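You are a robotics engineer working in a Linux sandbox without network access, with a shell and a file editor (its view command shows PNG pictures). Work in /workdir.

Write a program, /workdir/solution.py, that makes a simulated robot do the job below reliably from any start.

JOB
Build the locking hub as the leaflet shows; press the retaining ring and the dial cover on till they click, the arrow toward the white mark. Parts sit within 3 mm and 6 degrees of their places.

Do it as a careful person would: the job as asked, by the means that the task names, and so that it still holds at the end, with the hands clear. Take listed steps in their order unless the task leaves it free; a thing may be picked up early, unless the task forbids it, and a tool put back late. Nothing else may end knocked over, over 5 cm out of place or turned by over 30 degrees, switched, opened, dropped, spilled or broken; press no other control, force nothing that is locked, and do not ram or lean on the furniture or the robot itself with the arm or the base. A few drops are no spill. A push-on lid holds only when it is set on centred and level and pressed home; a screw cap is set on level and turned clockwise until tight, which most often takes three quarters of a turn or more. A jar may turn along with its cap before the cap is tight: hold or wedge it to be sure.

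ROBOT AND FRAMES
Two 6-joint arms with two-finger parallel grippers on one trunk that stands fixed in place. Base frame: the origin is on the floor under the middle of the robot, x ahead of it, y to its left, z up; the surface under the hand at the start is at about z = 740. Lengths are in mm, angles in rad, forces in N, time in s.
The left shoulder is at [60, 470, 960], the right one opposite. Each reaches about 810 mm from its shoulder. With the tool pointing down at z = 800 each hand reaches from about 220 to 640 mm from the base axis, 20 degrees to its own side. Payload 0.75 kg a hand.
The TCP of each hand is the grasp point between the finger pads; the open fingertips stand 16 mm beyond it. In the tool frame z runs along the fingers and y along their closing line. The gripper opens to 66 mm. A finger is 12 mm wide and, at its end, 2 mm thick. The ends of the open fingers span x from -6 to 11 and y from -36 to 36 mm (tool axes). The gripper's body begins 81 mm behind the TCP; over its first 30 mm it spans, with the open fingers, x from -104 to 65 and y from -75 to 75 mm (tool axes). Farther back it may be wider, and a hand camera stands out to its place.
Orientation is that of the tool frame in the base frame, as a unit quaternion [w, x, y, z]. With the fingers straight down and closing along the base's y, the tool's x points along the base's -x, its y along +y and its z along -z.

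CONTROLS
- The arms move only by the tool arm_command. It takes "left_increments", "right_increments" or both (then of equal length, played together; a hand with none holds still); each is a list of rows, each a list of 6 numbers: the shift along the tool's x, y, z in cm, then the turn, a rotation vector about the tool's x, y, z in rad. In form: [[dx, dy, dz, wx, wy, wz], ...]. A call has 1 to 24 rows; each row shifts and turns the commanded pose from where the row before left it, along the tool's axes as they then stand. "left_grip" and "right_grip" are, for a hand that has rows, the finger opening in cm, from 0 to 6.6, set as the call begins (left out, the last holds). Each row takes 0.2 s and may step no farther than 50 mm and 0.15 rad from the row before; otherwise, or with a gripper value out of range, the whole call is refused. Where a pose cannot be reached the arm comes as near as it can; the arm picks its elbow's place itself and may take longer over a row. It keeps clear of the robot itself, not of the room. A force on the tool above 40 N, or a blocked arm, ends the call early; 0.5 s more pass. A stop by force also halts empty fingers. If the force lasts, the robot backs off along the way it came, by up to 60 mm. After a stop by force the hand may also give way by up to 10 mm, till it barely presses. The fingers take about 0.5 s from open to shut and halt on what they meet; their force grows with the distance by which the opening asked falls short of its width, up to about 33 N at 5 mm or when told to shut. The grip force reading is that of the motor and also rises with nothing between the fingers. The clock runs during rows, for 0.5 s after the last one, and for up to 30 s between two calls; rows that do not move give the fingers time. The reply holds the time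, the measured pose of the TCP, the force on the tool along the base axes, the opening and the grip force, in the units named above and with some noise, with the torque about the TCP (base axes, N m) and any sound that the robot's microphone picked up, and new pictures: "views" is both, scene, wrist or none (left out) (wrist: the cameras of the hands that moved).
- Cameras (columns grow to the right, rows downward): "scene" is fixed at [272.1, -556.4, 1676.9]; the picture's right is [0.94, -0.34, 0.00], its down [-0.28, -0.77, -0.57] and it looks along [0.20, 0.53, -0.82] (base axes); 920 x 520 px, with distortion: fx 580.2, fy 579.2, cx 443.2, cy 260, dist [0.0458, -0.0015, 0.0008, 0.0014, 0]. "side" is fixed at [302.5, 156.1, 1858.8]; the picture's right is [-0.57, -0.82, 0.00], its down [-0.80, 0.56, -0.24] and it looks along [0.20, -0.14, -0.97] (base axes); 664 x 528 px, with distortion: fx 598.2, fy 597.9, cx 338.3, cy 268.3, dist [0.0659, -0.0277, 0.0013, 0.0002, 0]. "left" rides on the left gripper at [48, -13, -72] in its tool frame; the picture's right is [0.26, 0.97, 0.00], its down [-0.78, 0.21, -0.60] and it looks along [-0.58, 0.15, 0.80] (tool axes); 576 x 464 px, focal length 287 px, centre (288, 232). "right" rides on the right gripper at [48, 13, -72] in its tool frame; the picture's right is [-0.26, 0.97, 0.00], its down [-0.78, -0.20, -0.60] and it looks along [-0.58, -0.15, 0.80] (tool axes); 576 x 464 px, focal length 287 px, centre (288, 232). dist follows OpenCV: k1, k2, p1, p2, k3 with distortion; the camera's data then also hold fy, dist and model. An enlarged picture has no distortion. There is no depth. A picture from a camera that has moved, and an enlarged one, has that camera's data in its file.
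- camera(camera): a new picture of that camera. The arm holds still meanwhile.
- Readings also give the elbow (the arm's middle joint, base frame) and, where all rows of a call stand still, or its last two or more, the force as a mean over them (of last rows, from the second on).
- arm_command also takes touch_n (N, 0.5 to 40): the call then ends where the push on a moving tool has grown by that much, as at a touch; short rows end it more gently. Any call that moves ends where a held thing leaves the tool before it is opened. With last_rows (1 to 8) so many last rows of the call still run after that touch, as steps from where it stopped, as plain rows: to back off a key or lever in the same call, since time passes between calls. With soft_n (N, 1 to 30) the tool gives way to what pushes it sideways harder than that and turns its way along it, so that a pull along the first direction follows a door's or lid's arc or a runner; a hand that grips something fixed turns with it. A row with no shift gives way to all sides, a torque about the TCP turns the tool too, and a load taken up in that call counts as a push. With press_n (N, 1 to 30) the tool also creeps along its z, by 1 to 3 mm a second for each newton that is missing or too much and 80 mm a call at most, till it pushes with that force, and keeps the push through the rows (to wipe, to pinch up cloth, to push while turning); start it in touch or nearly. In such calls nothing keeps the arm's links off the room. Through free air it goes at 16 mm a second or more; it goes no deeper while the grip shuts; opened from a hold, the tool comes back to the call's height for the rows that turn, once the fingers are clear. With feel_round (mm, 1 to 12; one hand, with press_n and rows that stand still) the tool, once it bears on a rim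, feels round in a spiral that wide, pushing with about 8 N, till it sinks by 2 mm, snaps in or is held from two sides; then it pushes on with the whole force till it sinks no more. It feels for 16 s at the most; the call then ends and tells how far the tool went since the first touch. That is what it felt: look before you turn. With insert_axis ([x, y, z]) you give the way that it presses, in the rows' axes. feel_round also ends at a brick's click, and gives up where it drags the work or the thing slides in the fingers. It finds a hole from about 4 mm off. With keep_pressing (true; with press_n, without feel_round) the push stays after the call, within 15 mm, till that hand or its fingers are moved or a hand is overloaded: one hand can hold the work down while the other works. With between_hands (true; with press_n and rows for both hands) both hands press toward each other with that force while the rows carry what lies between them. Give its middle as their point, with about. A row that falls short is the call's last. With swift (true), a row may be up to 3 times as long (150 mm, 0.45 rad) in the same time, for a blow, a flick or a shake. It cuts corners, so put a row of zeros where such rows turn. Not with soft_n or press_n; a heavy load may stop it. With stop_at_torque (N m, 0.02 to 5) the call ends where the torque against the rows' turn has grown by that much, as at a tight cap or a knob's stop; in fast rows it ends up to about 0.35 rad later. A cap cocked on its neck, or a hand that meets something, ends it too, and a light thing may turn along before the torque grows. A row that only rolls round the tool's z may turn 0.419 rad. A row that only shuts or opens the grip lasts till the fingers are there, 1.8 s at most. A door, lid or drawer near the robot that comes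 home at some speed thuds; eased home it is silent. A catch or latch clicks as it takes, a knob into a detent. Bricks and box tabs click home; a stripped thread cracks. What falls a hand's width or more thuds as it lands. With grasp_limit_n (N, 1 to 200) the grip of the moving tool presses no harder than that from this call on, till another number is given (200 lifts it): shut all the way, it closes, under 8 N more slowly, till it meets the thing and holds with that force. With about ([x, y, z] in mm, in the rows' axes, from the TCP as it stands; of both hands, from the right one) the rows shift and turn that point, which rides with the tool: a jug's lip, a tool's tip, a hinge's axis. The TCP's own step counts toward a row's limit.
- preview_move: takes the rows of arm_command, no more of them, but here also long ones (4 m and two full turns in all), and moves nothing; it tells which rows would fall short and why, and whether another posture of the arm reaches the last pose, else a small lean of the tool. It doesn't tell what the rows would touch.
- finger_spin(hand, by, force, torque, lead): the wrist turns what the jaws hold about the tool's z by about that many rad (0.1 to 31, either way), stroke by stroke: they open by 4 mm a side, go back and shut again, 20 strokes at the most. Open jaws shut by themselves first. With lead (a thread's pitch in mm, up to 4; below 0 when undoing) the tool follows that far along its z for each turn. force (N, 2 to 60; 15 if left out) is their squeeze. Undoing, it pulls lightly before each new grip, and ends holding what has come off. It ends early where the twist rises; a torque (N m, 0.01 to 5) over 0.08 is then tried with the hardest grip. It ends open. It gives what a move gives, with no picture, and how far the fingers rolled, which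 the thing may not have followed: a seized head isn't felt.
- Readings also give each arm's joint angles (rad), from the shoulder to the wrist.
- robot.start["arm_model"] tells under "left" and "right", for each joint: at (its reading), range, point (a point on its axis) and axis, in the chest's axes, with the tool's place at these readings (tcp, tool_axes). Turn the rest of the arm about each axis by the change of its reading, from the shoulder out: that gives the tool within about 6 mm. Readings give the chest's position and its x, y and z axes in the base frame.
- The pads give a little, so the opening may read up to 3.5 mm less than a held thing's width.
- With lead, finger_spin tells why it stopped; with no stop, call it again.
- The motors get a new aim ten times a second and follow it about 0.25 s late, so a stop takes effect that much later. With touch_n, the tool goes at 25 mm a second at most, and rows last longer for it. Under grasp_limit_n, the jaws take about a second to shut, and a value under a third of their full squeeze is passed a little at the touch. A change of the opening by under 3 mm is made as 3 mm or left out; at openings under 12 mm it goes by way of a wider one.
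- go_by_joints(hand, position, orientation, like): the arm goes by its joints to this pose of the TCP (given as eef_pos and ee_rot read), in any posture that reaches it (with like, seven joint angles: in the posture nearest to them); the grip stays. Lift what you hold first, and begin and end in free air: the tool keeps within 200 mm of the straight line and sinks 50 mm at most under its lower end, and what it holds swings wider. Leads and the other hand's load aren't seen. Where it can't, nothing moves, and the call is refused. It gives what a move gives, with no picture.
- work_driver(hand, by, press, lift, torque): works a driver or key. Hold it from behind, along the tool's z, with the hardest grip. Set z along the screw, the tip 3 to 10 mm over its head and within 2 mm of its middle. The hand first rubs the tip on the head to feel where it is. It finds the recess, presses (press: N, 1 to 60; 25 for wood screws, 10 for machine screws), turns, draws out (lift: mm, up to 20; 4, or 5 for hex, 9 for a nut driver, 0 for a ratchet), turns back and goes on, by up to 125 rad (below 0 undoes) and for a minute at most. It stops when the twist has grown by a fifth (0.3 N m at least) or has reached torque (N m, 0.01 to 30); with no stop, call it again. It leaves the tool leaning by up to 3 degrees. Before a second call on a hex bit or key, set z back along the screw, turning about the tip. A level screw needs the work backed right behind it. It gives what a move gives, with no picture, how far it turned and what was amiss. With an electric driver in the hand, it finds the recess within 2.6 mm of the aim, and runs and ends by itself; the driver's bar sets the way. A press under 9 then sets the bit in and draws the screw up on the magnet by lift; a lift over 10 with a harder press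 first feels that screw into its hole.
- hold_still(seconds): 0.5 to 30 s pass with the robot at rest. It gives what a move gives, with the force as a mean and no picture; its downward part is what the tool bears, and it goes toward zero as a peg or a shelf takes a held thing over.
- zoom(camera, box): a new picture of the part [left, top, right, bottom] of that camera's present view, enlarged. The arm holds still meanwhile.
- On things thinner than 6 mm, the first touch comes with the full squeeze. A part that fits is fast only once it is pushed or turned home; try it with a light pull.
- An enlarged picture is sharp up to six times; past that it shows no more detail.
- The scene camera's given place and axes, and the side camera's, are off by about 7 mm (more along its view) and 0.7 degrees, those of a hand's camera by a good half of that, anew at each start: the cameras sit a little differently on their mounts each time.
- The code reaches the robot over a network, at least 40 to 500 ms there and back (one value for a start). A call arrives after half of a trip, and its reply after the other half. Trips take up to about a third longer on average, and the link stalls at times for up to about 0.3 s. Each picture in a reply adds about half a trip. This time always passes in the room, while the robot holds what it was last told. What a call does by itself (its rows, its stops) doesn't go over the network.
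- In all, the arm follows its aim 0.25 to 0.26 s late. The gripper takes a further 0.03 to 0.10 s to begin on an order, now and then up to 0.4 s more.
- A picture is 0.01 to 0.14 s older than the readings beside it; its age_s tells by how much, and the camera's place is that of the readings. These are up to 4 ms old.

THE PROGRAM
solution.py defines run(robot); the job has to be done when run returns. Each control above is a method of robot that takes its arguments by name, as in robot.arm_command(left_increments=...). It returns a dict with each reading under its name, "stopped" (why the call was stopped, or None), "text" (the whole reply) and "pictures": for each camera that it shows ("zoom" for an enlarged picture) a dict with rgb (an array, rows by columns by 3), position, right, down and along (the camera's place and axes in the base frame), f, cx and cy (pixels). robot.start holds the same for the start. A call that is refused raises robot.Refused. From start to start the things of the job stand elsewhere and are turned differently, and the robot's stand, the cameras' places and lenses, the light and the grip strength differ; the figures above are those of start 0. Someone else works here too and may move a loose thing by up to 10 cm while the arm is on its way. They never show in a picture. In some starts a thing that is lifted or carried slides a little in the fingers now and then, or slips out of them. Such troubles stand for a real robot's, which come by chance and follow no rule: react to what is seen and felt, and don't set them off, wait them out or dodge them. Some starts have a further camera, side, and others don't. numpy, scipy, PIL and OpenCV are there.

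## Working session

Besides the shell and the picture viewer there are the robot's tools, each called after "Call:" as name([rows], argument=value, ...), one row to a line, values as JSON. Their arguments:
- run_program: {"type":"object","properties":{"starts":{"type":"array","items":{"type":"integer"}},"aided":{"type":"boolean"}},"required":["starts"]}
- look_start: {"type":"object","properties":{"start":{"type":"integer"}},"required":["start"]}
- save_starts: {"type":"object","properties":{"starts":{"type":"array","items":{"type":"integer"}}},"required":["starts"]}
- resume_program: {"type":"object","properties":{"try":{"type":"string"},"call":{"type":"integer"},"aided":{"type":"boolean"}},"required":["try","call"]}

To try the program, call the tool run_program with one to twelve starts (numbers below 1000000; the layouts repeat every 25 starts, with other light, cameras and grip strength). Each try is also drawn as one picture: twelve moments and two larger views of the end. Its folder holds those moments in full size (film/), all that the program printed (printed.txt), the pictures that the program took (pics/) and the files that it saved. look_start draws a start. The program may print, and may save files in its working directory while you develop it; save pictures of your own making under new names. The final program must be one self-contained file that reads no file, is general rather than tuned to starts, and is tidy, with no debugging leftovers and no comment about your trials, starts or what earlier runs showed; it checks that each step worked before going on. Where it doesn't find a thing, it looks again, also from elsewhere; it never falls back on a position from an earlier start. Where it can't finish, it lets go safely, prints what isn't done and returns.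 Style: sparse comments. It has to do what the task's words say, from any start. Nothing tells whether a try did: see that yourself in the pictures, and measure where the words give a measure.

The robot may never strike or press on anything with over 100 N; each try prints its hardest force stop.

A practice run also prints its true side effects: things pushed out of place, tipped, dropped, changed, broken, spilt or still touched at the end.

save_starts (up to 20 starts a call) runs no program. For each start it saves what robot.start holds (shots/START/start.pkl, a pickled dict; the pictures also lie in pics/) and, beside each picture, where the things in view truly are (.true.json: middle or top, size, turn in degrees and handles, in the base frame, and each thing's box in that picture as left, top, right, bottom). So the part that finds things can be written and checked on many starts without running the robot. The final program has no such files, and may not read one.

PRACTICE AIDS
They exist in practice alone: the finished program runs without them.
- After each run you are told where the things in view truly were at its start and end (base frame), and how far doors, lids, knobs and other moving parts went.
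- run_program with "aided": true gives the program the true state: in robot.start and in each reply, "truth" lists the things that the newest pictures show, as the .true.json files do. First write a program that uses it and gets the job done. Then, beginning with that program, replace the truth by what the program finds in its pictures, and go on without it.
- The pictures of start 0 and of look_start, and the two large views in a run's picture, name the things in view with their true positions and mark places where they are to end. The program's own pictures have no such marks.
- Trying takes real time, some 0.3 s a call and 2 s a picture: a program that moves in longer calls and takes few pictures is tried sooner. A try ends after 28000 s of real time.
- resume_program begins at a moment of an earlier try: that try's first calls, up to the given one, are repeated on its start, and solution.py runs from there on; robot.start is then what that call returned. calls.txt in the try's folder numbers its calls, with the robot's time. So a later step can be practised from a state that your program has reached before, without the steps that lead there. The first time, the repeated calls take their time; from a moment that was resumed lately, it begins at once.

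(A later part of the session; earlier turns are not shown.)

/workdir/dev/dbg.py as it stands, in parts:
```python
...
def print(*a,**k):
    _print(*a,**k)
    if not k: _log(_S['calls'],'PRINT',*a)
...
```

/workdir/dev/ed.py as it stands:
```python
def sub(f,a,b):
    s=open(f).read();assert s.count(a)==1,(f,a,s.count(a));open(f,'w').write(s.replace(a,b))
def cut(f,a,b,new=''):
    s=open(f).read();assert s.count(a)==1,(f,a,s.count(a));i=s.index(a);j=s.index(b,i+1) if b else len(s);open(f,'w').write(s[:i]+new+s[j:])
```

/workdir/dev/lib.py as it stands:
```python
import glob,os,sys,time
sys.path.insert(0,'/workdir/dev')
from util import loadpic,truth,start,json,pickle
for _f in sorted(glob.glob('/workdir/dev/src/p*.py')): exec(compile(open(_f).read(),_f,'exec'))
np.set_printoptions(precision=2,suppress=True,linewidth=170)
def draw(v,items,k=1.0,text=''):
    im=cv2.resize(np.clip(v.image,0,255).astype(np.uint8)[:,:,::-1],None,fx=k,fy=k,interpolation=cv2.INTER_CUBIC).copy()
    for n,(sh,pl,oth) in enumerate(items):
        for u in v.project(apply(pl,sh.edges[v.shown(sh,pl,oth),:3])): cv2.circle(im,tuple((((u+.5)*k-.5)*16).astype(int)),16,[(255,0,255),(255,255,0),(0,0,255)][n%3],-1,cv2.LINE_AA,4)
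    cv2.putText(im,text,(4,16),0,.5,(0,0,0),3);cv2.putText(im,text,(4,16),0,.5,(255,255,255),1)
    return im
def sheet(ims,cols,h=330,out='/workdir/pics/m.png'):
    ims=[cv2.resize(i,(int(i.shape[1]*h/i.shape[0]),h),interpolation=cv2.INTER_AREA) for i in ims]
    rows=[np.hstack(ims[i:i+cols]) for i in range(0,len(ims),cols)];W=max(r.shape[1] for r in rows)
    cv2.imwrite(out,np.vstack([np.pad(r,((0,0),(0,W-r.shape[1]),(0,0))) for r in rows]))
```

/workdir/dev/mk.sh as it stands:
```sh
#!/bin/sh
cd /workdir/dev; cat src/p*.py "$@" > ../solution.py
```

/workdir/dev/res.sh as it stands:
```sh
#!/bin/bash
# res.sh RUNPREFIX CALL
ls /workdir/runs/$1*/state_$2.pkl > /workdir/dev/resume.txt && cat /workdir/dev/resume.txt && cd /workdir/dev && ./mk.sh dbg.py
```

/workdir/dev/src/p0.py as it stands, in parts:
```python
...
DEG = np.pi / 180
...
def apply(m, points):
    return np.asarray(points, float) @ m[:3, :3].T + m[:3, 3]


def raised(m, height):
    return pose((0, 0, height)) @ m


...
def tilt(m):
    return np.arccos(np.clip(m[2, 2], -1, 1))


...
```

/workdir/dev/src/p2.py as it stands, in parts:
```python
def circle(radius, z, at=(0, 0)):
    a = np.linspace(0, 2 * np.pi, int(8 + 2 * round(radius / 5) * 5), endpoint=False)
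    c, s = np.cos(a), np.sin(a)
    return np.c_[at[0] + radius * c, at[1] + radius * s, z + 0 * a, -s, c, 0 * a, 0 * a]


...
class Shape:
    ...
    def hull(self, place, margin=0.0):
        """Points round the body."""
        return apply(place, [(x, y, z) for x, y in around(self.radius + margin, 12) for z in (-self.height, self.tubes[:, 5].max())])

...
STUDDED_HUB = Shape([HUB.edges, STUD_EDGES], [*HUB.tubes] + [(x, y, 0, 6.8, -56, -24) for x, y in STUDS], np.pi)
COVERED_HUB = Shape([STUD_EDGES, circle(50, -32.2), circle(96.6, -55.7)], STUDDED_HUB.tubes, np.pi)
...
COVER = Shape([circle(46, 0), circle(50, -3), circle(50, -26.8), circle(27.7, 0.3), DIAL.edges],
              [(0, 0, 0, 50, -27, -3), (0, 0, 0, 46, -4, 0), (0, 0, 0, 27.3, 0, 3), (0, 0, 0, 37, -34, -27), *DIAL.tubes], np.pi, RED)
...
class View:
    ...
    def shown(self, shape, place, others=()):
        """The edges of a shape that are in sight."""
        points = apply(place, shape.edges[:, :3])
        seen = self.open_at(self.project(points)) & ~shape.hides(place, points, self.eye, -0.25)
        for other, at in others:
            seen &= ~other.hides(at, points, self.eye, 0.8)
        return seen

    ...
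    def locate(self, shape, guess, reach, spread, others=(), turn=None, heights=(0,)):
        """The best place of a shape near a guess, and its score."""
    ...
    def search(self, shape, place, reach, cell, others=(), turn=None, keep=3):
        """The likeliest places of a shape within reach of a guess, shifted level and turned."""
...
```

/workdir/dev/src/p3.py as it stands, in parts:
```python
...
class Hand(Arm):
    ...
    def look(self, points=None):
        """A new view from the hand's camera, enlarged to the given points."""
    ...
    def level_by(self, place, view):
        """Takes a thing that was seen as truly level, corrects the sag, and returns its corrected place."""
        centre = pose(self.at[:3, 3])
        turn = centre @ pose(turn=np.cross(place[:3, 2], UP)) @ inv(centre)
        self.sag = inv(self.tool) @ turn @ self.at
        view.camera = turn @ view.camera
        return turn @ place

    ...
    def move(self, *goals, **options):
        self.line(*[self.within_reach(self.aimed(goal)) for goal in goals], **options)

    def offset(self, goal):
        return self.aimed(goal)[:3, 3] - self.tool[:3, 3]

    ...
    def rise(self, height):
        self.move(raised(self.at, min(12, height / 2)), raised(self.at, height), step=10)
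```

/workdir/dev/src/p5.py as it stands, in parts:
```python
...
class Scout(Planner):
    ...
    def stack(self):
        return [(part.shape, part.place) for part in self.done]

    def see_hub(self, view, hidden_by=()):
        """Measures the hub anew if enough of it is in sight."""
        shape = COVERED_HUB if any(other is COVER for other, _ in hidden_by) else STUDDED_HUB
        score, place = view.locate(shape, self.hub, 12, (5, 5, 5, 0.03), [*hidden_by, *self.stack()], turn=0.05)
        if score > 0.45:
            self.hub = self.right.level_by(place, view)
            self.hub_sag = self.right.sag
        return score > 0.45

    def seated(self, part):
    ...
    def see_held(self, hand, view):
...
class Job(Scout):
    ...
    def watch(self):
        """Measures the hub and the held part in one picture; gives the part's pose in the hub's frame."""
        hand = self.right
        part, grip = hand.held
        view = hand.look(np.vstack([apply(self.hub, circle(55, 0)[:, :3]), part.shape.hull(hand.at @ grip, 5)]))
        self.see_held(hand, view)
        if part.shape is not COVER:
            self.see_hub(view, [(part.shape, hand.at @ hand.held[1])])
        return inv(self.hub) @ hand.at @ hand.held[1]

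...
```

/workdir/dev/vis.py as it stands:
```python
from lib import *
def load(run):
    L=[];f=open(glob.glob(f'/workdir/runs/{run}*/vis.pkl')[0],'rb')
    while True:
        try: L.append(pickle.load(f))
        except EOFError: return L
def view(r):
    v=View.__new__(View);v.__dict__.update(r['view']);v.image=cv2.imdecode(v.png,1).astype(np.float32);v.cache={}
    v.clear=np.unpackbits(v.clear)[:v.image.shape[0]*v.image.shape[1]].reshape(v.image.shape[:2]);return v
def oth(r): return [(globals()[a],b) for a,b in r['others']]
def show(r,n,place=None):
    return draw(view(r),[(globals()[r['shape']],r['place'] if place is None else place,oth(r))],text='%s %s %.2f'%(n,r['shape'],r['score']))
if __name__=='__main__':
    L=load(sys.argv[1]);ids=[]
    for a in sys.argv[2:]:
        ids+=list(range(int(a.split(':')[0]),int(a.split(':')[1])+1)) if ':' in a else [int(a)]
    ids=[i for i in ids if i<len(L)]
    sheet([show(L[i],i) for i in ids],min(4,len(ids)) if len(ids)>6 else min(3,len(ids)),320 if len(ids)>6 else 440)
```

View /workdir/pics/m.png

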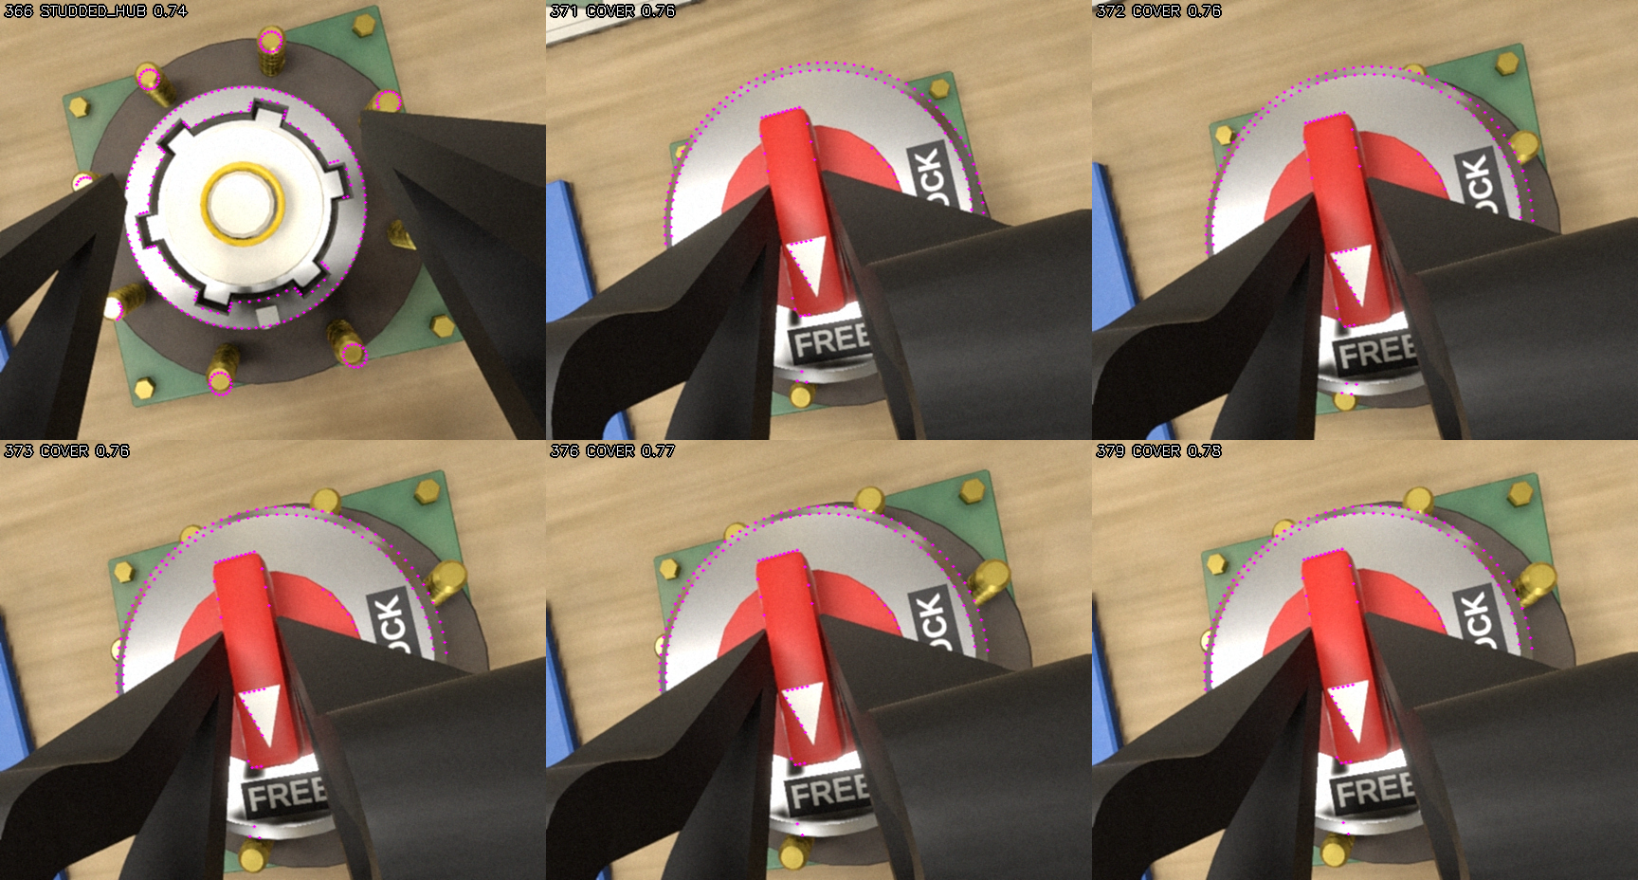

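```bash
cd /workdir/dev; cat > t8.py <<'E'
from vis import *
import re
def cases(runs):
    for d in sorted(sum([glob.glob(f'/workdir/runs/{p}*') for p in runs],[])):
        if not os.path.exists(d+'/vis.pkl'): continue
        name=os.path.basename(d);L=None;last=None;T=None;part=None;hy=None;n=0
        for l in open(d+'/log.txt'):
            m=re.match(r'\d+ fit (.*)',l)
            if m: part=m.group(1).strip()
            m=re.match(r'\s+T dial cover \[(.*?)\] (\S+) (\S+)',l)
            if m: T=[float(x) for x in m.group(1).split(',')]+[float(m.group(2)),float(m.group(3))]
            m=re.match(r'\s+v(\d+) COVER r(4|10) ',l)
            if m: last=int(m.group(1))
            if part=='dial cover' and re.search(r'watch \(',l) and T:
                if L is None: L=load(name)
                n+=1
                if n<=6: yield name,last,L[last],T
if __name__=='__main__':
    C=list(cases(sys.argv[1:]));pickle.dump(C,open('covers.pkl','wb'));print(len(C))
E
python t8.py 034 035 036 037 038; cat > t9.py <<'E'
from vis import *
C=pickle.load(open('covers.pkl','rb'))
def rel(hub,pl,T):
    m=inv(hub)@pl;c=apply(pl,(0,0,-8))-hub[:3,3];R=hub[:3,:3]
    c=apply(inv(hub),apply(pl,(0,0,-8)))
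    # hub x axis points to -x of base (yaw 180)
    est=-c[:2];tr=np.array([T[0]-560,T[1]-50*round(T[1]/50)])
    return np.r_[est-tr,c[2]+825-T[2],tilt(m)/DEG-T[4]]
A=[];B=[]
for name,i,r,T in C:
    v=view(r);hub=r['others'][0][1];pl=r['place']
    s,h2=v.locate(COVERED_HUB,hub,12,(5,5,5,0.03),[(COVER,pl)],turn=0.05)
    a,b=rel(hub,pl,T),rel(h2,pl,T)
    print(name,i,'z %.0f'%T[2],'pre',a.round(1),'now %.2f'%s,b.round(1),'n',v.shown(COVERED_HUB,h2,[(COVER,pl)]).sum(),'eye',apply(inv(hub),v.eye).round())
E
python t9.py
```

```text
63
034_start1 195 z 892 pre [-0.   1.2 -3.3  0.5] now 0.67 [-1.9  0.9 -3.8  0.6] n 39 eye [ 64. -15. 152.]
034_start1 196 z 871 pre [-0.2  0.5 -3.7 -0.6] now 0.65 [-1.8  0.3 -4.  -0.4] n 40 eye [ 66. -12. 132.]
034_start1 197 z 852 pre [-0.3  0.6 -4.1 -0.2] now 0.67 [ 0.2  0.4 -4.1 -0.3] n 42 eye [ 66. -12. 111.]
034_start1 198 z 894 pre [-0.6  1.1 -3.4 -0.1] now 0.65 [-0.7  0.3 -3.4  0.1] n 39 eye [ 67. -12. 154.]
034_start1 199 z 869 pre [-0.6  0.6 -3.2 -0.5] now 0.66 [-1.6  0.1 -3.7 -0.9] n 42 eye [ 66. -11. 130.]
034_start1 200 z 852 pre [-0.3  0.4 -4.   0.7] now 0.69 [ 0.1  0.3 -4.2  0.4] n 42 eye [ 66. -12. 112.]
034_start3 155 z 893 pre [-0.5  0.5 -4.  -0.2] now 0.80 [-0.4  0.7 -4.  -0.1] n 55 eye [ 47. -15. 163.]
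034_start3 156 z 872 pre [-0.3 -0.4 -4.3 -0.1] now 0.79 [-0.7 -0.2 -4.2 -0.1] n 69 eye [ 47. -14. 141.]
034_start3 157 z 849 pre [ 0.4 -0.2 -3.9  0.7] now 0.80 [ 0.2  0.1 -3.6  0.6] n 86 eye [ 48. -13. 118.]
035_start4 180 z 895 pre [-0.8 -0.1 -3.7  0.1] now 0.00 [-0.8 -0.1 -3.7  0.1] n 11 eye [ 16.  16. 178.]
035_start4 181 z 871 pre [-0.4  0.4 -3.4  0.1] now 0.73 [-0.2  0.4 -4.1  0.1] n 36 eye [ 17.  14. 154.]
035_start4 182 z 850 pre [-0.4  0.2 -3.1 -0.2] now 0.76 [-0.1  0.  -4.  -0.4] n 84 eye [ 17.  13. 134.]
035_start5 166 z 893 pre [ 0.1  0.4 -3.5  0.7] now 0.00 [ 0.1  0.4 -3.5  0.7] n 0 eye [  3.  12. 178.]
035_start5 167 z 871 pre [-0.1  0.5 -3.3  0.6] now 0.76 [ 0.1 -0.2 -3.3  0.5] n 44 eye [  3.  11. 156.]
035_start5 168 z 850 pre [-0.5  0.5 -4.2  0.4] now 0.81 [-0.3 -0.3 -4.1  0.4] n 129 eye [  4.  10. 134.]
035_start7 166 z 888 pre [ 0.3 -0.2 -2.3  0.5] now 0.00 [ 0.3 -0.2 -2.3  0.5] n 0 eye [ 11.   8. 173.]
035_start7 167 z 871 pre [ 0.6 -0.2 -2.5 -0.4] now 0.73 [ 0.2  0.5 -3.6 -0.4] n 31 eye [  9.  10. 156.]
035_start7 168 z 849 pre [ 0.4 -1.1 -2.4  0.2] now 0.78 [-0.2 -0.7 -3.6  0.4] n 104 eye [  8.  10. 134.]
035_start9 182 z 889 pre [ 0.7 -0.3 -2.7  0.5] now 0.75 [ 0.1  0.1 -3.9  0.4] n 88 eye [-16.  15. 177.]
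035_start9 183 z 869 pre [ 0.8  0.2 -2.6 -0.1] now 0.75 [ 0.5  0.3 -3.5  0.1] n 148 eye [-17.  15. 156.]
035_start9 184 z 850 pre [ 0.8 -0.5 -2.1 -0.4] now 0.76 [ 0.5 -0.3 -3.3 -0.2] n 135 eye [-17.  16. 138.]
036_start10 167 z 896 pre [-0.3  0.2 -3.9  0.3] now 0.00 [-0.3  0.2 -3.9  0.3] n 20 eye [ 76. -11. 143.]
036_start10 168 z 873 pre [-0.3 -0.1 -4.7 -0.1] now 0.00 [-0.3 -0.1 -4.7 -0.1] n 20 eye [ 73.  -9. 121.]
036_start10 169 z 850 pre [ 0.1 -0.  -4.8 -0. ] now 0.00 [ 0.1 -0.  -4.8 -0. ] n 24 eye [72. -9. 98.]
036_start11 174 z 891 pre [ 0.   0.2 -4.1  0.6] now 0.75 [-0.2  0.1 -3.7  0.4] n 32 eye [ 15.  76. 142.]
036_start11 175 z 872 pre [ 0.4  0.5 -3.4  0.3] now 0.17 [ 10.1 -12.8  -7.1   3.5] n 34 eye [ 14.  74. 123.]
036_start11 176 z 849 pre [ 0.  -0.1 -3.6  0.1] now 0.00 [ 0.  -0.1 -3.6  0.1] n 29 eye [ 14.  75. 100.]
036_start2 169 z 890 pre [-0.   0.8 -2.6 -0.5] now 0.78 [ 0.5  0.1 -3.7 -0.6] n 74 eye [-15.   7. 181.]
036_start2 170 z 866 pre [-0.   0.6 -2.2  0.9] now 0.85 [-0.1  0.2 -3.7  0.9] n 151 eye [-18.  13. 157.]
036_start2 171 z 849 pre [ 1.   0.4 -2.1  0.8] now 0.82 [ 0.4  0.3 -3.4  0.7] n 145 eye [-18.  11. 140.]
037_start13 200 z 894 pre [-0.7 -0.1 -3.6 -0.1] now 0.75 [-0.6 -0.  -3.8 -0. ] n 51 eye [ 46. -10. 170.]
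037_start13 201 z 870 pre [-0.2  0.1 -3.3 -0.7] now 0.73 [-0.2  0.1 -3.5 -0.5] n 70 eye [ 47. -11. 146.]
037_start13 202 z 850 pre [-0.2  0.  -4.  -0.7] now 0.73 [-0.   0.4 -4.1 -0.3] n 86 eye [ 47. -11. 125.]
037_start15 178 z 897 pre [-0.5 -0.3 -3.8  0.4] now 0.54 [-1.8 -0.4 -3.8  0.3] n 36 eye [ 63. -11. 162.]
037_start15 179 z 867 pre [ 0.3  0.1 -3.6 -0.2] now 0.60 [-0.1  0.1 -3.6 -0.3] n 47 eye [ 64. -11. 132.]
037_start15 180 z 849 pre [ 0.2  0.6 -3.7  0.2] now 0.67 [-0.1  0.6 -3.3  0.4] n 42 eye [ 63. -12. 113.]
037_start17 170 z 889 pre [-4.3  3.6 -3.8 -0.2] now 0.55 [-2.4  3.5 -4.   0.7] n 30 eye [-63.  12. 149.]
037_start17 171 z 870 pre [-0.2 -0.6 -3.4  0.5] now 0.43 [ 2.   2.6 -3.4  1.4] n 34 eye [-63.  13. 132.]
037_start17 172 z 851 pre [-0.3 -0.1 -3.9  0.5] now 0.62 [-0.4 -0.2 -4.   0.5] n 36 eye [-63.  12. 112.]
037_start6 163 z 894 pre [-0.6 -0.3 -4.1 -0.4] now 0.54 [-1.4 -1.3 -4.1 -0.6] n 38 eye [ 70. -15. 151.]
037_start6 164 z 872 pre [-0.5  0.2 -3.8  0.2] now 0.67 [ 0.3  0.4 -3.3  0.3] n 35 eye [ 69. -13. 129.]
037_start6 165 z 851 pre [-0.2  0.2 -4.4  0.3] now 0.60 [ 0.3  0.4 -4.1  0.4] n 37 eye [ 70. -13. 108.]
037_start8 216 z 892 pre [-0.5  0.9 -2.6 -0.1] now 0.75 [-0.1  0.4 -3.2 -0.1] n 91 eye [-31.  15. 178.]
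037_start8 217 z 867 pre [-0.4 -0.1 -3.3 -0.2] now 0.77 [-0.2 -0.5 -3.9 -0.2] n 108 eye [-32.  16. 151.]
037_start8 218 z 850 pre [ 0.2  0.1 -3.  -0.5] now 0.71 [ 0.4 -0.1 -3.9 -0.5] n 123 eye [-33.  16. 135.]
038_start12 488 z 899 pre [ 0.1 -0.2 -4.  -0. ] now 0.56 [-1.6  0.2 -4.   0.5] n 36 eye [ 61. -13. 157.]
038_start12 489 z 872 pre [-0.1  0.2 -3.7  0.2] now 0.62 [-1.5  0.6 -3.9  0.5] n 44 eye [ 61. -14. 132.]
038_start12 490 z 850 pre [-0.3 -0.3 -4.   0.5] now 0.66 [-0.3 -0.  -4.1  0.4] n 47 eye [ 62. -13. 110.]
038_start16 371 z 882 pre [-3.2 -0.6 -3.5  1. ] now 0.00 [-3.2 -0.6 -3.5  1. ] n 17 eye [ 19.  12. 167.]
038_start16 372 z 870 pre [-2.2 -1.  -3.7 -2.4] now 0.73 [ 0.4 -0.2 -4.3  0.4] n 54 eye [ 16.  15. 156.]
038_start16 373 z 854 pre [-2.8 -0.3 -3.6 -3.6] now 0.76 [-1.1 -0.5 -3.  -0.7] n 84 eye [ 17.  14. 139.]
038_start16 374 z 897 pre [-2.3 -1.7 -2.5 -3.5] now 0.00 [-2.3 -1.7 -2.5 -3.5] n 14 eye [ 16.  15. 183.]
038_start16 375 z 870 pre [-3.1 -1.4 -3.3 -2.5] now 0.73 [ 0.4 -0.9 -4.1  0.8] n 44 eye [ 17.  17. 155.]
038_start16 376 z 853 pre [-2.4 -0.5 -3.1 -2.4] now 0.76 [-0.1 -0.7 -2.8  0.3] n 89 eye [ 18.  15. 138.]
038_start18 375 z 894 pre [-0.6  0.4 -3.9 -0.2] now 0.57 [ 0.1  0.  -3.7 -0.3] n 30 eye [ 74. -16. 149.]
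038_start18 376 z 870 pre [-0.6  0.5 -3.9  0. ] now 0.57 [-0.3 -0.1 -3.6  0.3] n 31 eye [ 73. -15. 127.]
038_start18 377 z 850 pre [-0.2 -0.3 -4.5  0.5] now 0.70 [-0.6 -0.1 -4.3  0.2] n 31 eye [ 73. -16. 106.]
038_start19 347 z 885 pre [-0.2  3.5 -1.3 -0.8] now 0.78 [ 0.4  0.  -3.9  0.2] n 126 eye [-16.  22. 177.]
038_start19 348 z 869 pre [-0.7  3.6 -0.9 -2.6] now 0.76 [-0.  -0.4 -3.3 -0.2] n 144 eye [-13.  20. 162.]
038_start19 349 z 849 pre [-0.5  4.4 -0.6  0.6] now 0.72 [ 0.1  0.1 -3.4  0.1] n 162 eye [ -8.  10. 143.]
038_start42 140 z 902 pre [-0.2 -0.1 -4.4 -0.7] now 0.00 [-0.2 -0.1 -4.4 -0.7] n 15 eye [-19.  10. 173.]
038_start42 141 z 871 pre [-0.6  0.7 -3.6  0.9] now 0.80 [-0.2  0.2 -3.8  0.9] n 56 eye [-21.  14. 142.]
038_start42 142 z 850 pre [-0.6  0.1 -3.8  1.1] now 0.77 [-0.2 -0.2 -4.2  1. ] n 83 eye [-22.  12. 121.]
```

```bash
cd /workdir/dev; cat > t10.py <<'E'
from vis import *
C=pickle.load(open('covers.pkl','rb'))
ims=[]
for name,i,r,T in C:
    if (name,i) in [('036_start10',168),('036_start11',175),('037_start17',171),('034_start1',196),('038_start19',348),('038_start18',376)]:
        v=view(r);hub=r['others'][0][1];pl=r['place']
        ims.append(draw(v,[(COVERED_HUB,hub,[(COVER,pl)])],text=name))
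sheet(ims,3,440)
E
python t10.py
```

```text
(no output)
```

View /workdir/pics/m.png

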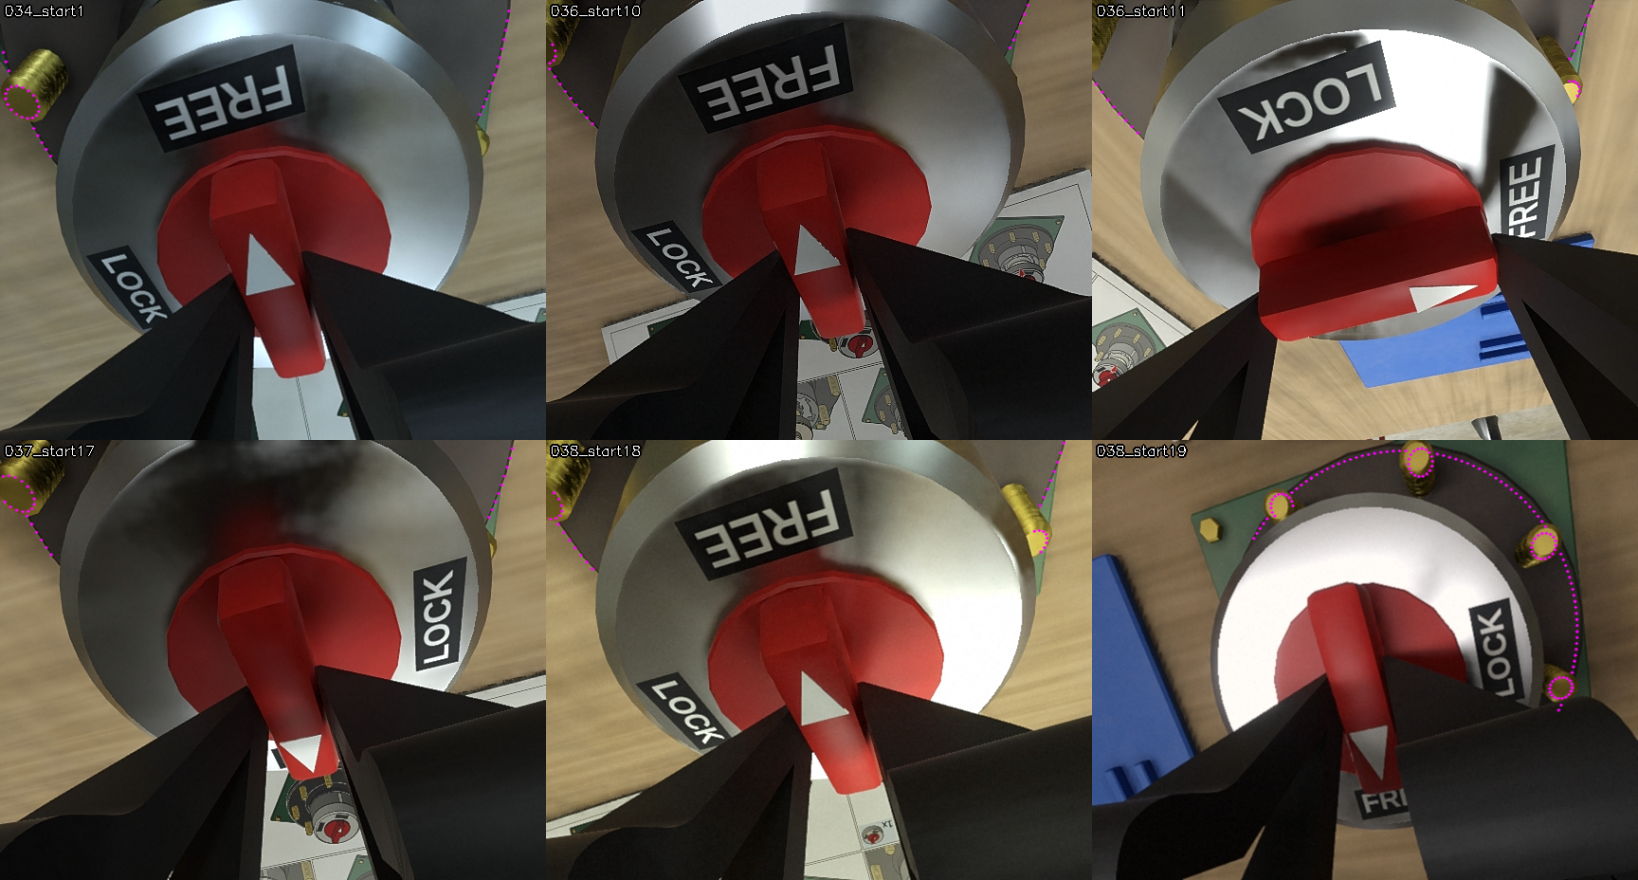

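```bash
cd /workdir/dev; grep -h COVERED_HUB ../runs/03[4-8]*/log.txt | awk '{print $4}' | sort | tr '\n' ' '; cat > e.py <<'E'
from ed import *
sub('src/p3.py',"""        self.move(raised(self.at, min(12, height / 2)), raised(self.at, height), step=10)
""","""        top = raised(self.at, height)
        self.move(raised(self.at, min(12, height / 2)), top, step=10)
        for _ in range(3):
            if self.offset(top)[2] > 12 and not self.reply['stopped']:
                self.move(top, step=10)
""")
sub('src/p5.py',"""        shape = COVERED_HUB if any(other is COVER for other, _ in hidden_by) else STUDDED_HUB
        score, place = view.locate(shape, self.hub, 12, (5, 5, 5, 0.03), [*hidden_by, *self.stack()], turn=0.05)
        if score > 0.45:
            self.hub = self.right.level_by(place, view)
            self.hub_sag = self.right.sag
        return score > 0.45
""","""        shape = COVERED_HUB if any(other is COVER for other, _ in hidden_by) else STUDDED_HUB
        score, place = view.locate(shape, self.hub, 12, (5, 5, 5, 0.03), [*hidden_by, *self.stack()], turn=0.05)
        if score > least:
            self.hub = self.right.level_by(place, view)
            self.hub_sag = self.right.sag
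        return score > least
""")
sub('src/p5.py',"def see_hub(self, view, hidden_by=()):","def see_hub(self, view, hidden_by=(), least=0.45):")
sub('src/p5.py',"""        view = hand.look(np.vstack([apply(self.hub, circle(55, 0)[:, :3]), part.shape.hull(hand.at @ grip, 5)]))
        self.see_held(hand, view)
        if part.shape is not COVER:
            self.see_hub(view, [(part.shape, hand.at @ hand.held[1])])
""","""        covering = part.shape is COVER
        hub = circle(100, -40) if covering else circle(55, 0)
        view = hand.look(np.vstack([apply(self.hub, hub[:, :3]), part.shape.hull(hand.at @ grip, 5)]))
        self.see_held(hand, view)
        self.see_hub(view, [(part.shape, hand.at @ hand.held[1])], 0.68 if covering else 0.45)
""")
E
python e.py; for r in 036_start10 036_start11 037_start17 038_start19 038_start16; do grep -h 'fit dial cover' ../runs/$r/log.txt; done; ./res.sh 038_start16 547
```

```text
0.58 0.62 0.62 0.63 0.65 0.66 0.66 0.67 0.67 0.67 0.67 0.68 0.69 0.69 0.70 0.70 0.72 402 fit dial cover
449 fit dial cover
410 fit dial cover
519 fit dial cover
547 fit dial cover
/workdir/runs/038_start16/state_547.pkl
```

Call:
resume_program(try="038_start16", call=547, aided=true)

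```text
start 16: the program ran to its end; ended at 1200 s after 57 calls; force stops 0; side effects: none; picture: runs/039_start16/film.png
truly, at the start (base frame, mm): thrust washer middle [482.0, 269.0, 762.0], turned -85.0 degrees; drive gear middle [572.0, 75.0, 757.0], turned -128.0 degrees; return spring middle [675.0, 206.0, 753.0], turned -93.0 degrees; dial spring middle [357.0, -257.0, 746.0], turned -90.0 degrees; clutch ring middle [500.0, -296.0, 746.0], turned -99.0 degrees; cam cup middle [603.0, -258.0, 753.0], turned 148.0 degrees; retaining ring middle [490.0, 179.0, 762.0], turned -85.0 degrees; dial cover middle [640.0, -419.0, 766.0], turned -32.0 degrees; parts board middle [540.0, 229.0, 750.0], turned -85.0 degrees
truly, at the end (base frame, mm): thrust washer middle [560.0, -50.0, 797.0], turned -149.0 degrees; drive gear middle [560.0, -50.0, 812.0], turned -90.0 degrees; return spring middle [561.0, -51.0, 802.0], turned -76.0 degrees; dial spring middle [559.0, -52.0, 843.0], turned -168.0 degrees; clutch ring middle [560.0, -50.0, 815.0], turned -150.0 degrees; cam cup middle [559.0, -51.0, 834.0], turned 172.0 degrees; retaining ring middle [560.0, -50.0, 828.0], turned 18.0 degrees; dial cover middle [560.0, -50.0, 848.0], turned -89.0 degrees; parts board middle [540.0, 229.0, 750.0], turned -85.0 degrees
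```

```bash
cd /workdir/dev; awk '/insert/{f=1} f' ../runs/039_start16/log.txt | cut -c1-200 | head -50; ./res.sh 036_start11 449
```

```text
573 insert dial cover
      T dial cover [628.0, -275.0, 845.0] 95.0 52
      T dial cover [580.0, -92.0, 868.0] -116.0 16
      T dial cover [565.0, -52.0, 885.0] -90.0 2
   v7 COVER r4 0.79 [556.3 -36.7 897. ] d [ 1.8 -0.3 -3.6] tilt [-3.3  1.2] yaw -178.0 0.2s
   v8 COVERED_HUB r12 0.00 [554.6 -35.  831.9] d [0. 0. 0.] tilt [-0. -0.] yaw -177.4 0.2s
  577 watch (1) [-1.7  1.7 65.1] tilt [ 3.2 -1.4] yaw -0.6
      T dial cover [561.0, -50.0, 878.0] -89.0 2
  582 descend True -0.6,-0.8,8 -0.2,0.0,6 0.2,0.3,4 0.2,1.3,3 0.3,0.5,0
      T dial cover [562.0, -49.0, 870.0] -89.0 2
   v9 COVER r4 0.76 [554.4 -34.5 881.8] d [-0.5  0.  -0.1] tilt [ 0. -0.] yaw -177.3 0.1s
   v10 COVERED_HUB r12 0.73 [553.4 -34.9 832.5] d [-1.2  0.1  0.6] tilt [-1.9 -0.5] yaw -177.8 0.2s
  583 watch (1) [-2.7 -0.8 49.2] tilt [-2.  -0.4] yaw 0.5
  593 descend True 3.4,1.0,20 2.2,0.2,16 1.0,0.1,15 1.0,0.1,15 0.0,-0.2,12 0.0,-0.8,8 0.0,-0.6,6 0.3,0.1,2 0.5,0.1,2 0.9,0.4,1 0.9,0.1,-1(F5)
      T dial spring [559.0, -52.0, 843.0] -168.0 0
      T cam cup [559.0, -51.0, 834.0] 172.0 0
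      T dial cover [560.0, -50.0, 849.0] -90.0 0
   v11 COVER r4 0.80 [551.7 -35.4 860.5] d [ 1.2  0.1 -0.1] tilt [0.4 0.3] yaw -177.6 0.2s
   v12 COVERED_HUB r12 0.80 [551.3 -35.3 831.9] d [ 0.3  0.3 -0.4] tilt [ 0.2 -0.2] yaw -177.8 0.3s
  594 watch (1) [-0.3  0.1 28.7] tilt [-0.2 -0.5] yaw 0.2
      T dial cover [560.0, -50.0, 849.0] -89.0 0
  595 press (1) 10 F [ 0.47  0.62 10.37] at [544.5 -35.1 883.6] None
  596 !! heard: snap
      T dial cover [560.0, -50.0, 848.0] -89.0 0
  596 press (1) 15 F [ 4.81  4.29 14.57] at [544.1 -35.4 882.2] None
  597 !! right hand out of reach, approached as far as the arm can: row 1 (row 1: the arm can't take that pose from this posture; short by 0.0 mm and 0.07 rad)
  597 grip (1) 20 -> 19.5
  601 grip (1) 66 -> 65.5
   v13 COVERED_HUB r12 0.66 [562.5 -29.3 835.7] d [11.   6.2  3.8] tilt [-3.8 -4.7] yaw -177.9 0.5s
   v14 COVER r8 0.79 [556.4 -36.8 858.8] d [-0.6 -0.7  0.8] tilt [ 0.  -0.4] yaw -177.9 0.1s
  602 see_seat (4) [0.6 0.7 0.8] tilt [-0.   0.4] yaw -0.1
602 withdraw
602 recover
/workdir/runs/036_start11/state_449.pkl
```

Call:
resume_program(try="036_start11", call=449, aided=true)

```text
start 11: the program ran to its end; ended at 672 s after 48 calls; force stops 0; side effects: none; picture: runs/040_start11/film.png
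truly, at the start (base frame, mm): thrust washer middle [485.0, 182.0, 762.0], turned -93.0 degrees; drive gear middle [341.0, -167.0, 753.0], turned -140.0 degrees; return spring middle [522.0, -12.0, 747.0], turned 73.0 degrees; dial spring middle [710.0, -210.0, 746.0], turned -123.0 degrees; clutch ring middle [490.0, -328.0, 746.0], turned 78.0 degrees; cam cup middle [533.0, -430.0, 753.0], turned -82.0 degrees; retaining ring middle [480.0, 92.0, 762.0], turned -93.0 degrees; dial cover middle [680.0, -347.0, 766.0], turned 169.0 degrees; parts board middle [538.0, 134.0, 750.0], turned -93.0 degrees
truly, at the end (base frame, mm): thrust washer middle [560.0, -150.0, 797.0], turned -153.0 degrees; drive gear middle [560.0, -150.0, 812.0], turned -150.0 degrees; return spring middle [558.0, -150.0, 802.0], turned 56.0 degrees; dial spring middle [559.0, -150.0, 843.0], turned -138.0 degrees; clutch ring middle [560.0, -150.0, 815.0], turned 90.0 degrees; cam cup middle [560.0, -150.0, 834.0], turned -53.0 degrees; retaining ring middle [560.0, -150.0, 828.0], turned -164.0 degrees; dial cover middle [560.0, -150.0, 848.0], turned -87.0 degrees; parts board middle [538.0, 134.0, 750.0], turned -93.0 degrees
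```

```bash
cd /workdir/dev; awk '/insert/{f=1} f' ../runs/040_start11/log.txt | cut -c1-200 | head -50; python vis.py 040_start11 7:14
```

```text
475 insert dial cover
      T dial cover [568.0, -161.0, 906.0] -91.0 2
      T dial cover [563.0, -151.0, 902.0] -86.0 2
      T dial cover [563.0, -151.0, 899.0] -86.0 2
   v7 COVER r4 0.78 [ 565.2 -154.2  906.6] d [ 0.5  0.3 -5.6] tilt [-1.8  0.4] yaw -178.9 0.4s
   v8 COVERED_HUB r12 0.22 [ 559.4 -142.3  829.1] d [-2.8 11.1  1.1] tilt [-1.2  0.8] yaw -178.4 0.4s
  478 watch (1) [-3.   0.9 78.6] tilt [ 1.8 -0.4] yaw 0.7
      T dial cover [560.0, -150.0, 876.0] -86.0 0
  480 descend True 0.3,0.5,4 0.0,0.1,-3
      T dial cover [559.0, -150.0, 869.0] -86.0 1
      T dial cover [559.0, -150.0, 869.0] -87.0 1
   v9 COVER r4 0.81 [ 561.3 -153.3  877. ] d [-0.4 -0.1  2.4] tilt [ 0.8 -0.1] yaw -177.1 0.4s
   v10 COVERED_HUB r12 0.77 [ 563.2 -152.1  828.5] d [1.  1.2 0.5] tilt [0.3 0.2] yaw 179.7 0.3s
  481 watch (1) [ 2.1  1.4 48.4] tilt [-0.6  0.3] yaw 3.2
  487 descend True -1.8,-1.5,19 -0.9,-0.8,14 -0.4,-1.3,11 -0.7,-0.9,7 -0.7,-0.6,3 -0.0,-0.5,2(F5) 0.5,-1.0,-1(F8)
      T dial cover [561.0, -149.0, 849.0] -86.0 1
   v11 COVER r4 0.80 [ 563.9 -152.6  857.2] d [ 0.1 -0.   0. ] tilt [0.6 0.1] yaw -176.9 0.1s
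   v12 COVERED_HUB r12 0.73 [ 563.4 -153.1  828.6] d [-0.2 -1.3  0. ] tilt [-0.3 -0.5] yaw -179.7 0.2s
  488 watch (1) [-0.7 -0.8 28.6] tilt [-0.9 -0.5] yaw 2.8
      T dial cover [561.0, -149.0, 849.0] -87.0 1
  489 press (1) 10 F [-0.35 -2.05  8.85] at [ 564.4 -153.7  885.1] None
  490 press (1) 15 F [ 3.84  1.16 18.85] at [ 564.1 -153.7  884.3] None
  491 !! heard: snap
      T dial cover [560.0, -150.0, 848.0] -87.0 0
  491 press (1) 20 F [ 2.04 -0.07 21.69] at [ 563.3 -154.2  883.1] None
  492 grip (1) 60 -> 59.8
  495 grip (1) 66 -> 65.8
   v13 COVERED_HUB r12 0.71 [ 557.7 -158.9  822.9] d [-5.4 -5.4 -5.6] tilt [2.6 2.2] yaw -180.0 0.4s
   v14 COVER r8 0.84 [ 562.  -155.3  851.8] d [-0.2 -0.1  0. ] tilt [0.1 0. ] yaw -177.0 0.2s
  496 see_seat (3) [0.2 0.1 0. ] tilt [-0.1 -0. ] yaw 3.0
496 withdraw
496 recover
```

View /workdir/pics/m.png

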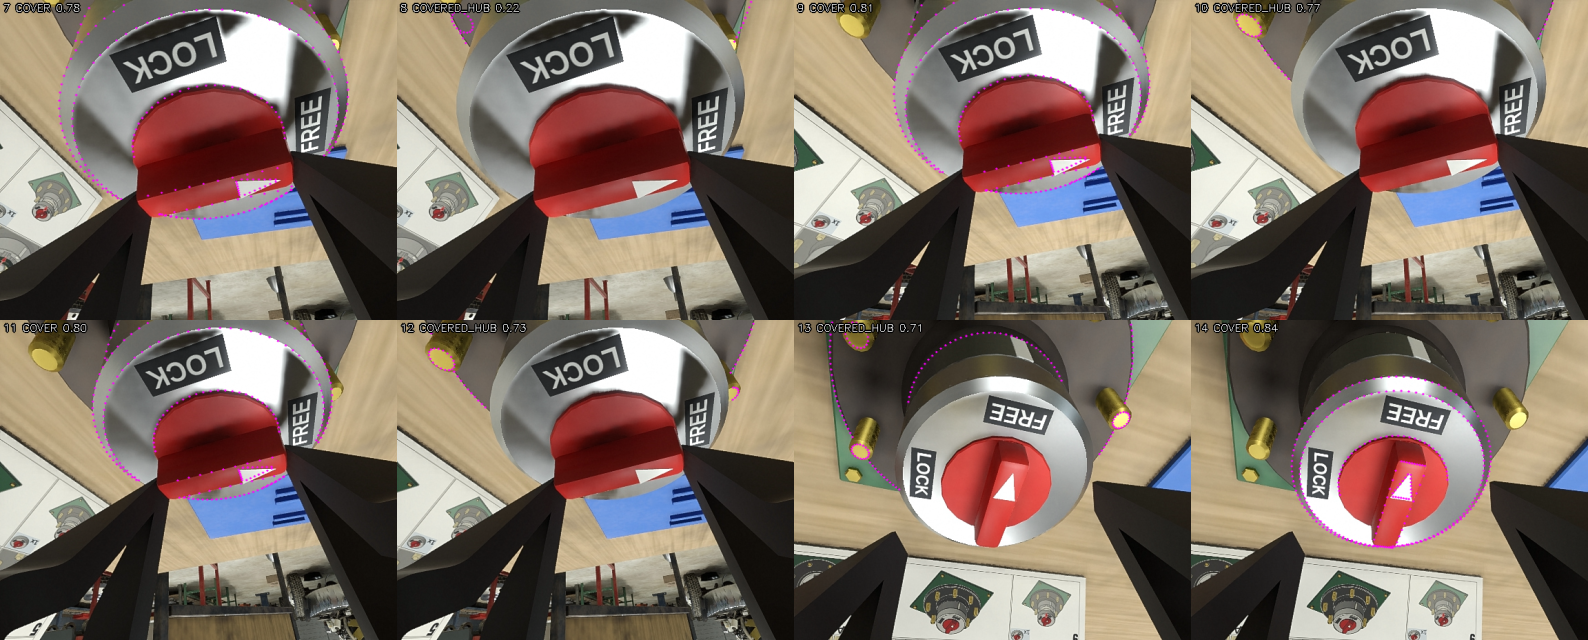

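```bash
cd /workdir/dev; cat > t11.py <<'E'
import glob,re,sys,collections,numpy as np
W=collections.defaultdict(list)
for f in sorted(sum([glob.glob(f'/workdir/runs/{p}*/log.txt') for p in sys.argv[1:]],[])):
    part=None;k=0
    for l in open(f):
        m=re.match(r'\d+ insert (.*)',l)
        if m: part=m.group(1).strip();k=0
        m=re.search(r'watch \(\d\) \[(.*?)\] tilt \[(.*?)\] yaw (\S+)',l)
        if m:
            k+=1
            if k==2:
                y=float(m.group(3));t=np.hypot(*map(float,m.group(2).split()))
                if part in('drive gear','clutch ring'): y=(y%60)-30
                elif part!='dial cover': y=0
                W[part].append((t,abs(y)))
for k,v in W.items():
    v=np.array(v);print(k,len(v),'tilt',np.percentile(v[:,0],[50,80,90,100]).round(1),'yaw',np.percentile(v[:,1],[50,80,90,100]).round(1))
E
python t11.py 034 035 036 037 038; grep -c . /dev/null; for f in ../runs/03[4-8]*/log.txt; do awk '/ insert /{p=$3" "$4;n=0} /watch \(/{n++; if(n==4) print FILENAME, p}' $f; done
```

```text
thrust washer 26 tilt [0.5 0.8 1.1 3.4] yaw [0. 0. 0. 0.]
drive gear 21 tilt [0.5 0.8 1.1 1.3] yaw [0.2 0.3 0.4 0.5]
retaining ring 21 tilt [0.4 0.6 0.6 1.4] yaw [0. 0. 0. 0.]
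return spring 20 tilt [0.4 0.7 0.8 1.7] yaw [0. 0. 0. 0.]
clutch ring 19 tilt [0.5 0.8 1.  1.2] yaw [0.1 0.4 0.6 0.6]
cam cup 19 tilt [0.4 0.7 0.8 1.8] yaw [0. 0. 0. 0.]
dial spring 19 tilt [0.5 0.9 1.  1.1] yaw [0. 0. 0. 0.]
dial cover 20 tilt [0.6 0.9 0.9 1. ] yaw [0.2 0.4 0.4 0.5]
0
../runs/034_start1/log.txt drive gear
../runs/034_start1/log.txt dial spring
../runs/034_start1/log.txt dial cover
../runs/034_start3/log.txt dial spring
../runs/036_start10/log.txt dial spring
../runs/036_start11/log.txt retaining ring
../runs/037_start13/log.txt retaining ring
../runs/037_start6/log.txt dial spring
../runs/038_start16/log.txt dial cover
../runs/038_start16/log.txt dial cover
../runs/038_start19/log.txt drive gear
../runs/038_start19/log.txt dial spring
```

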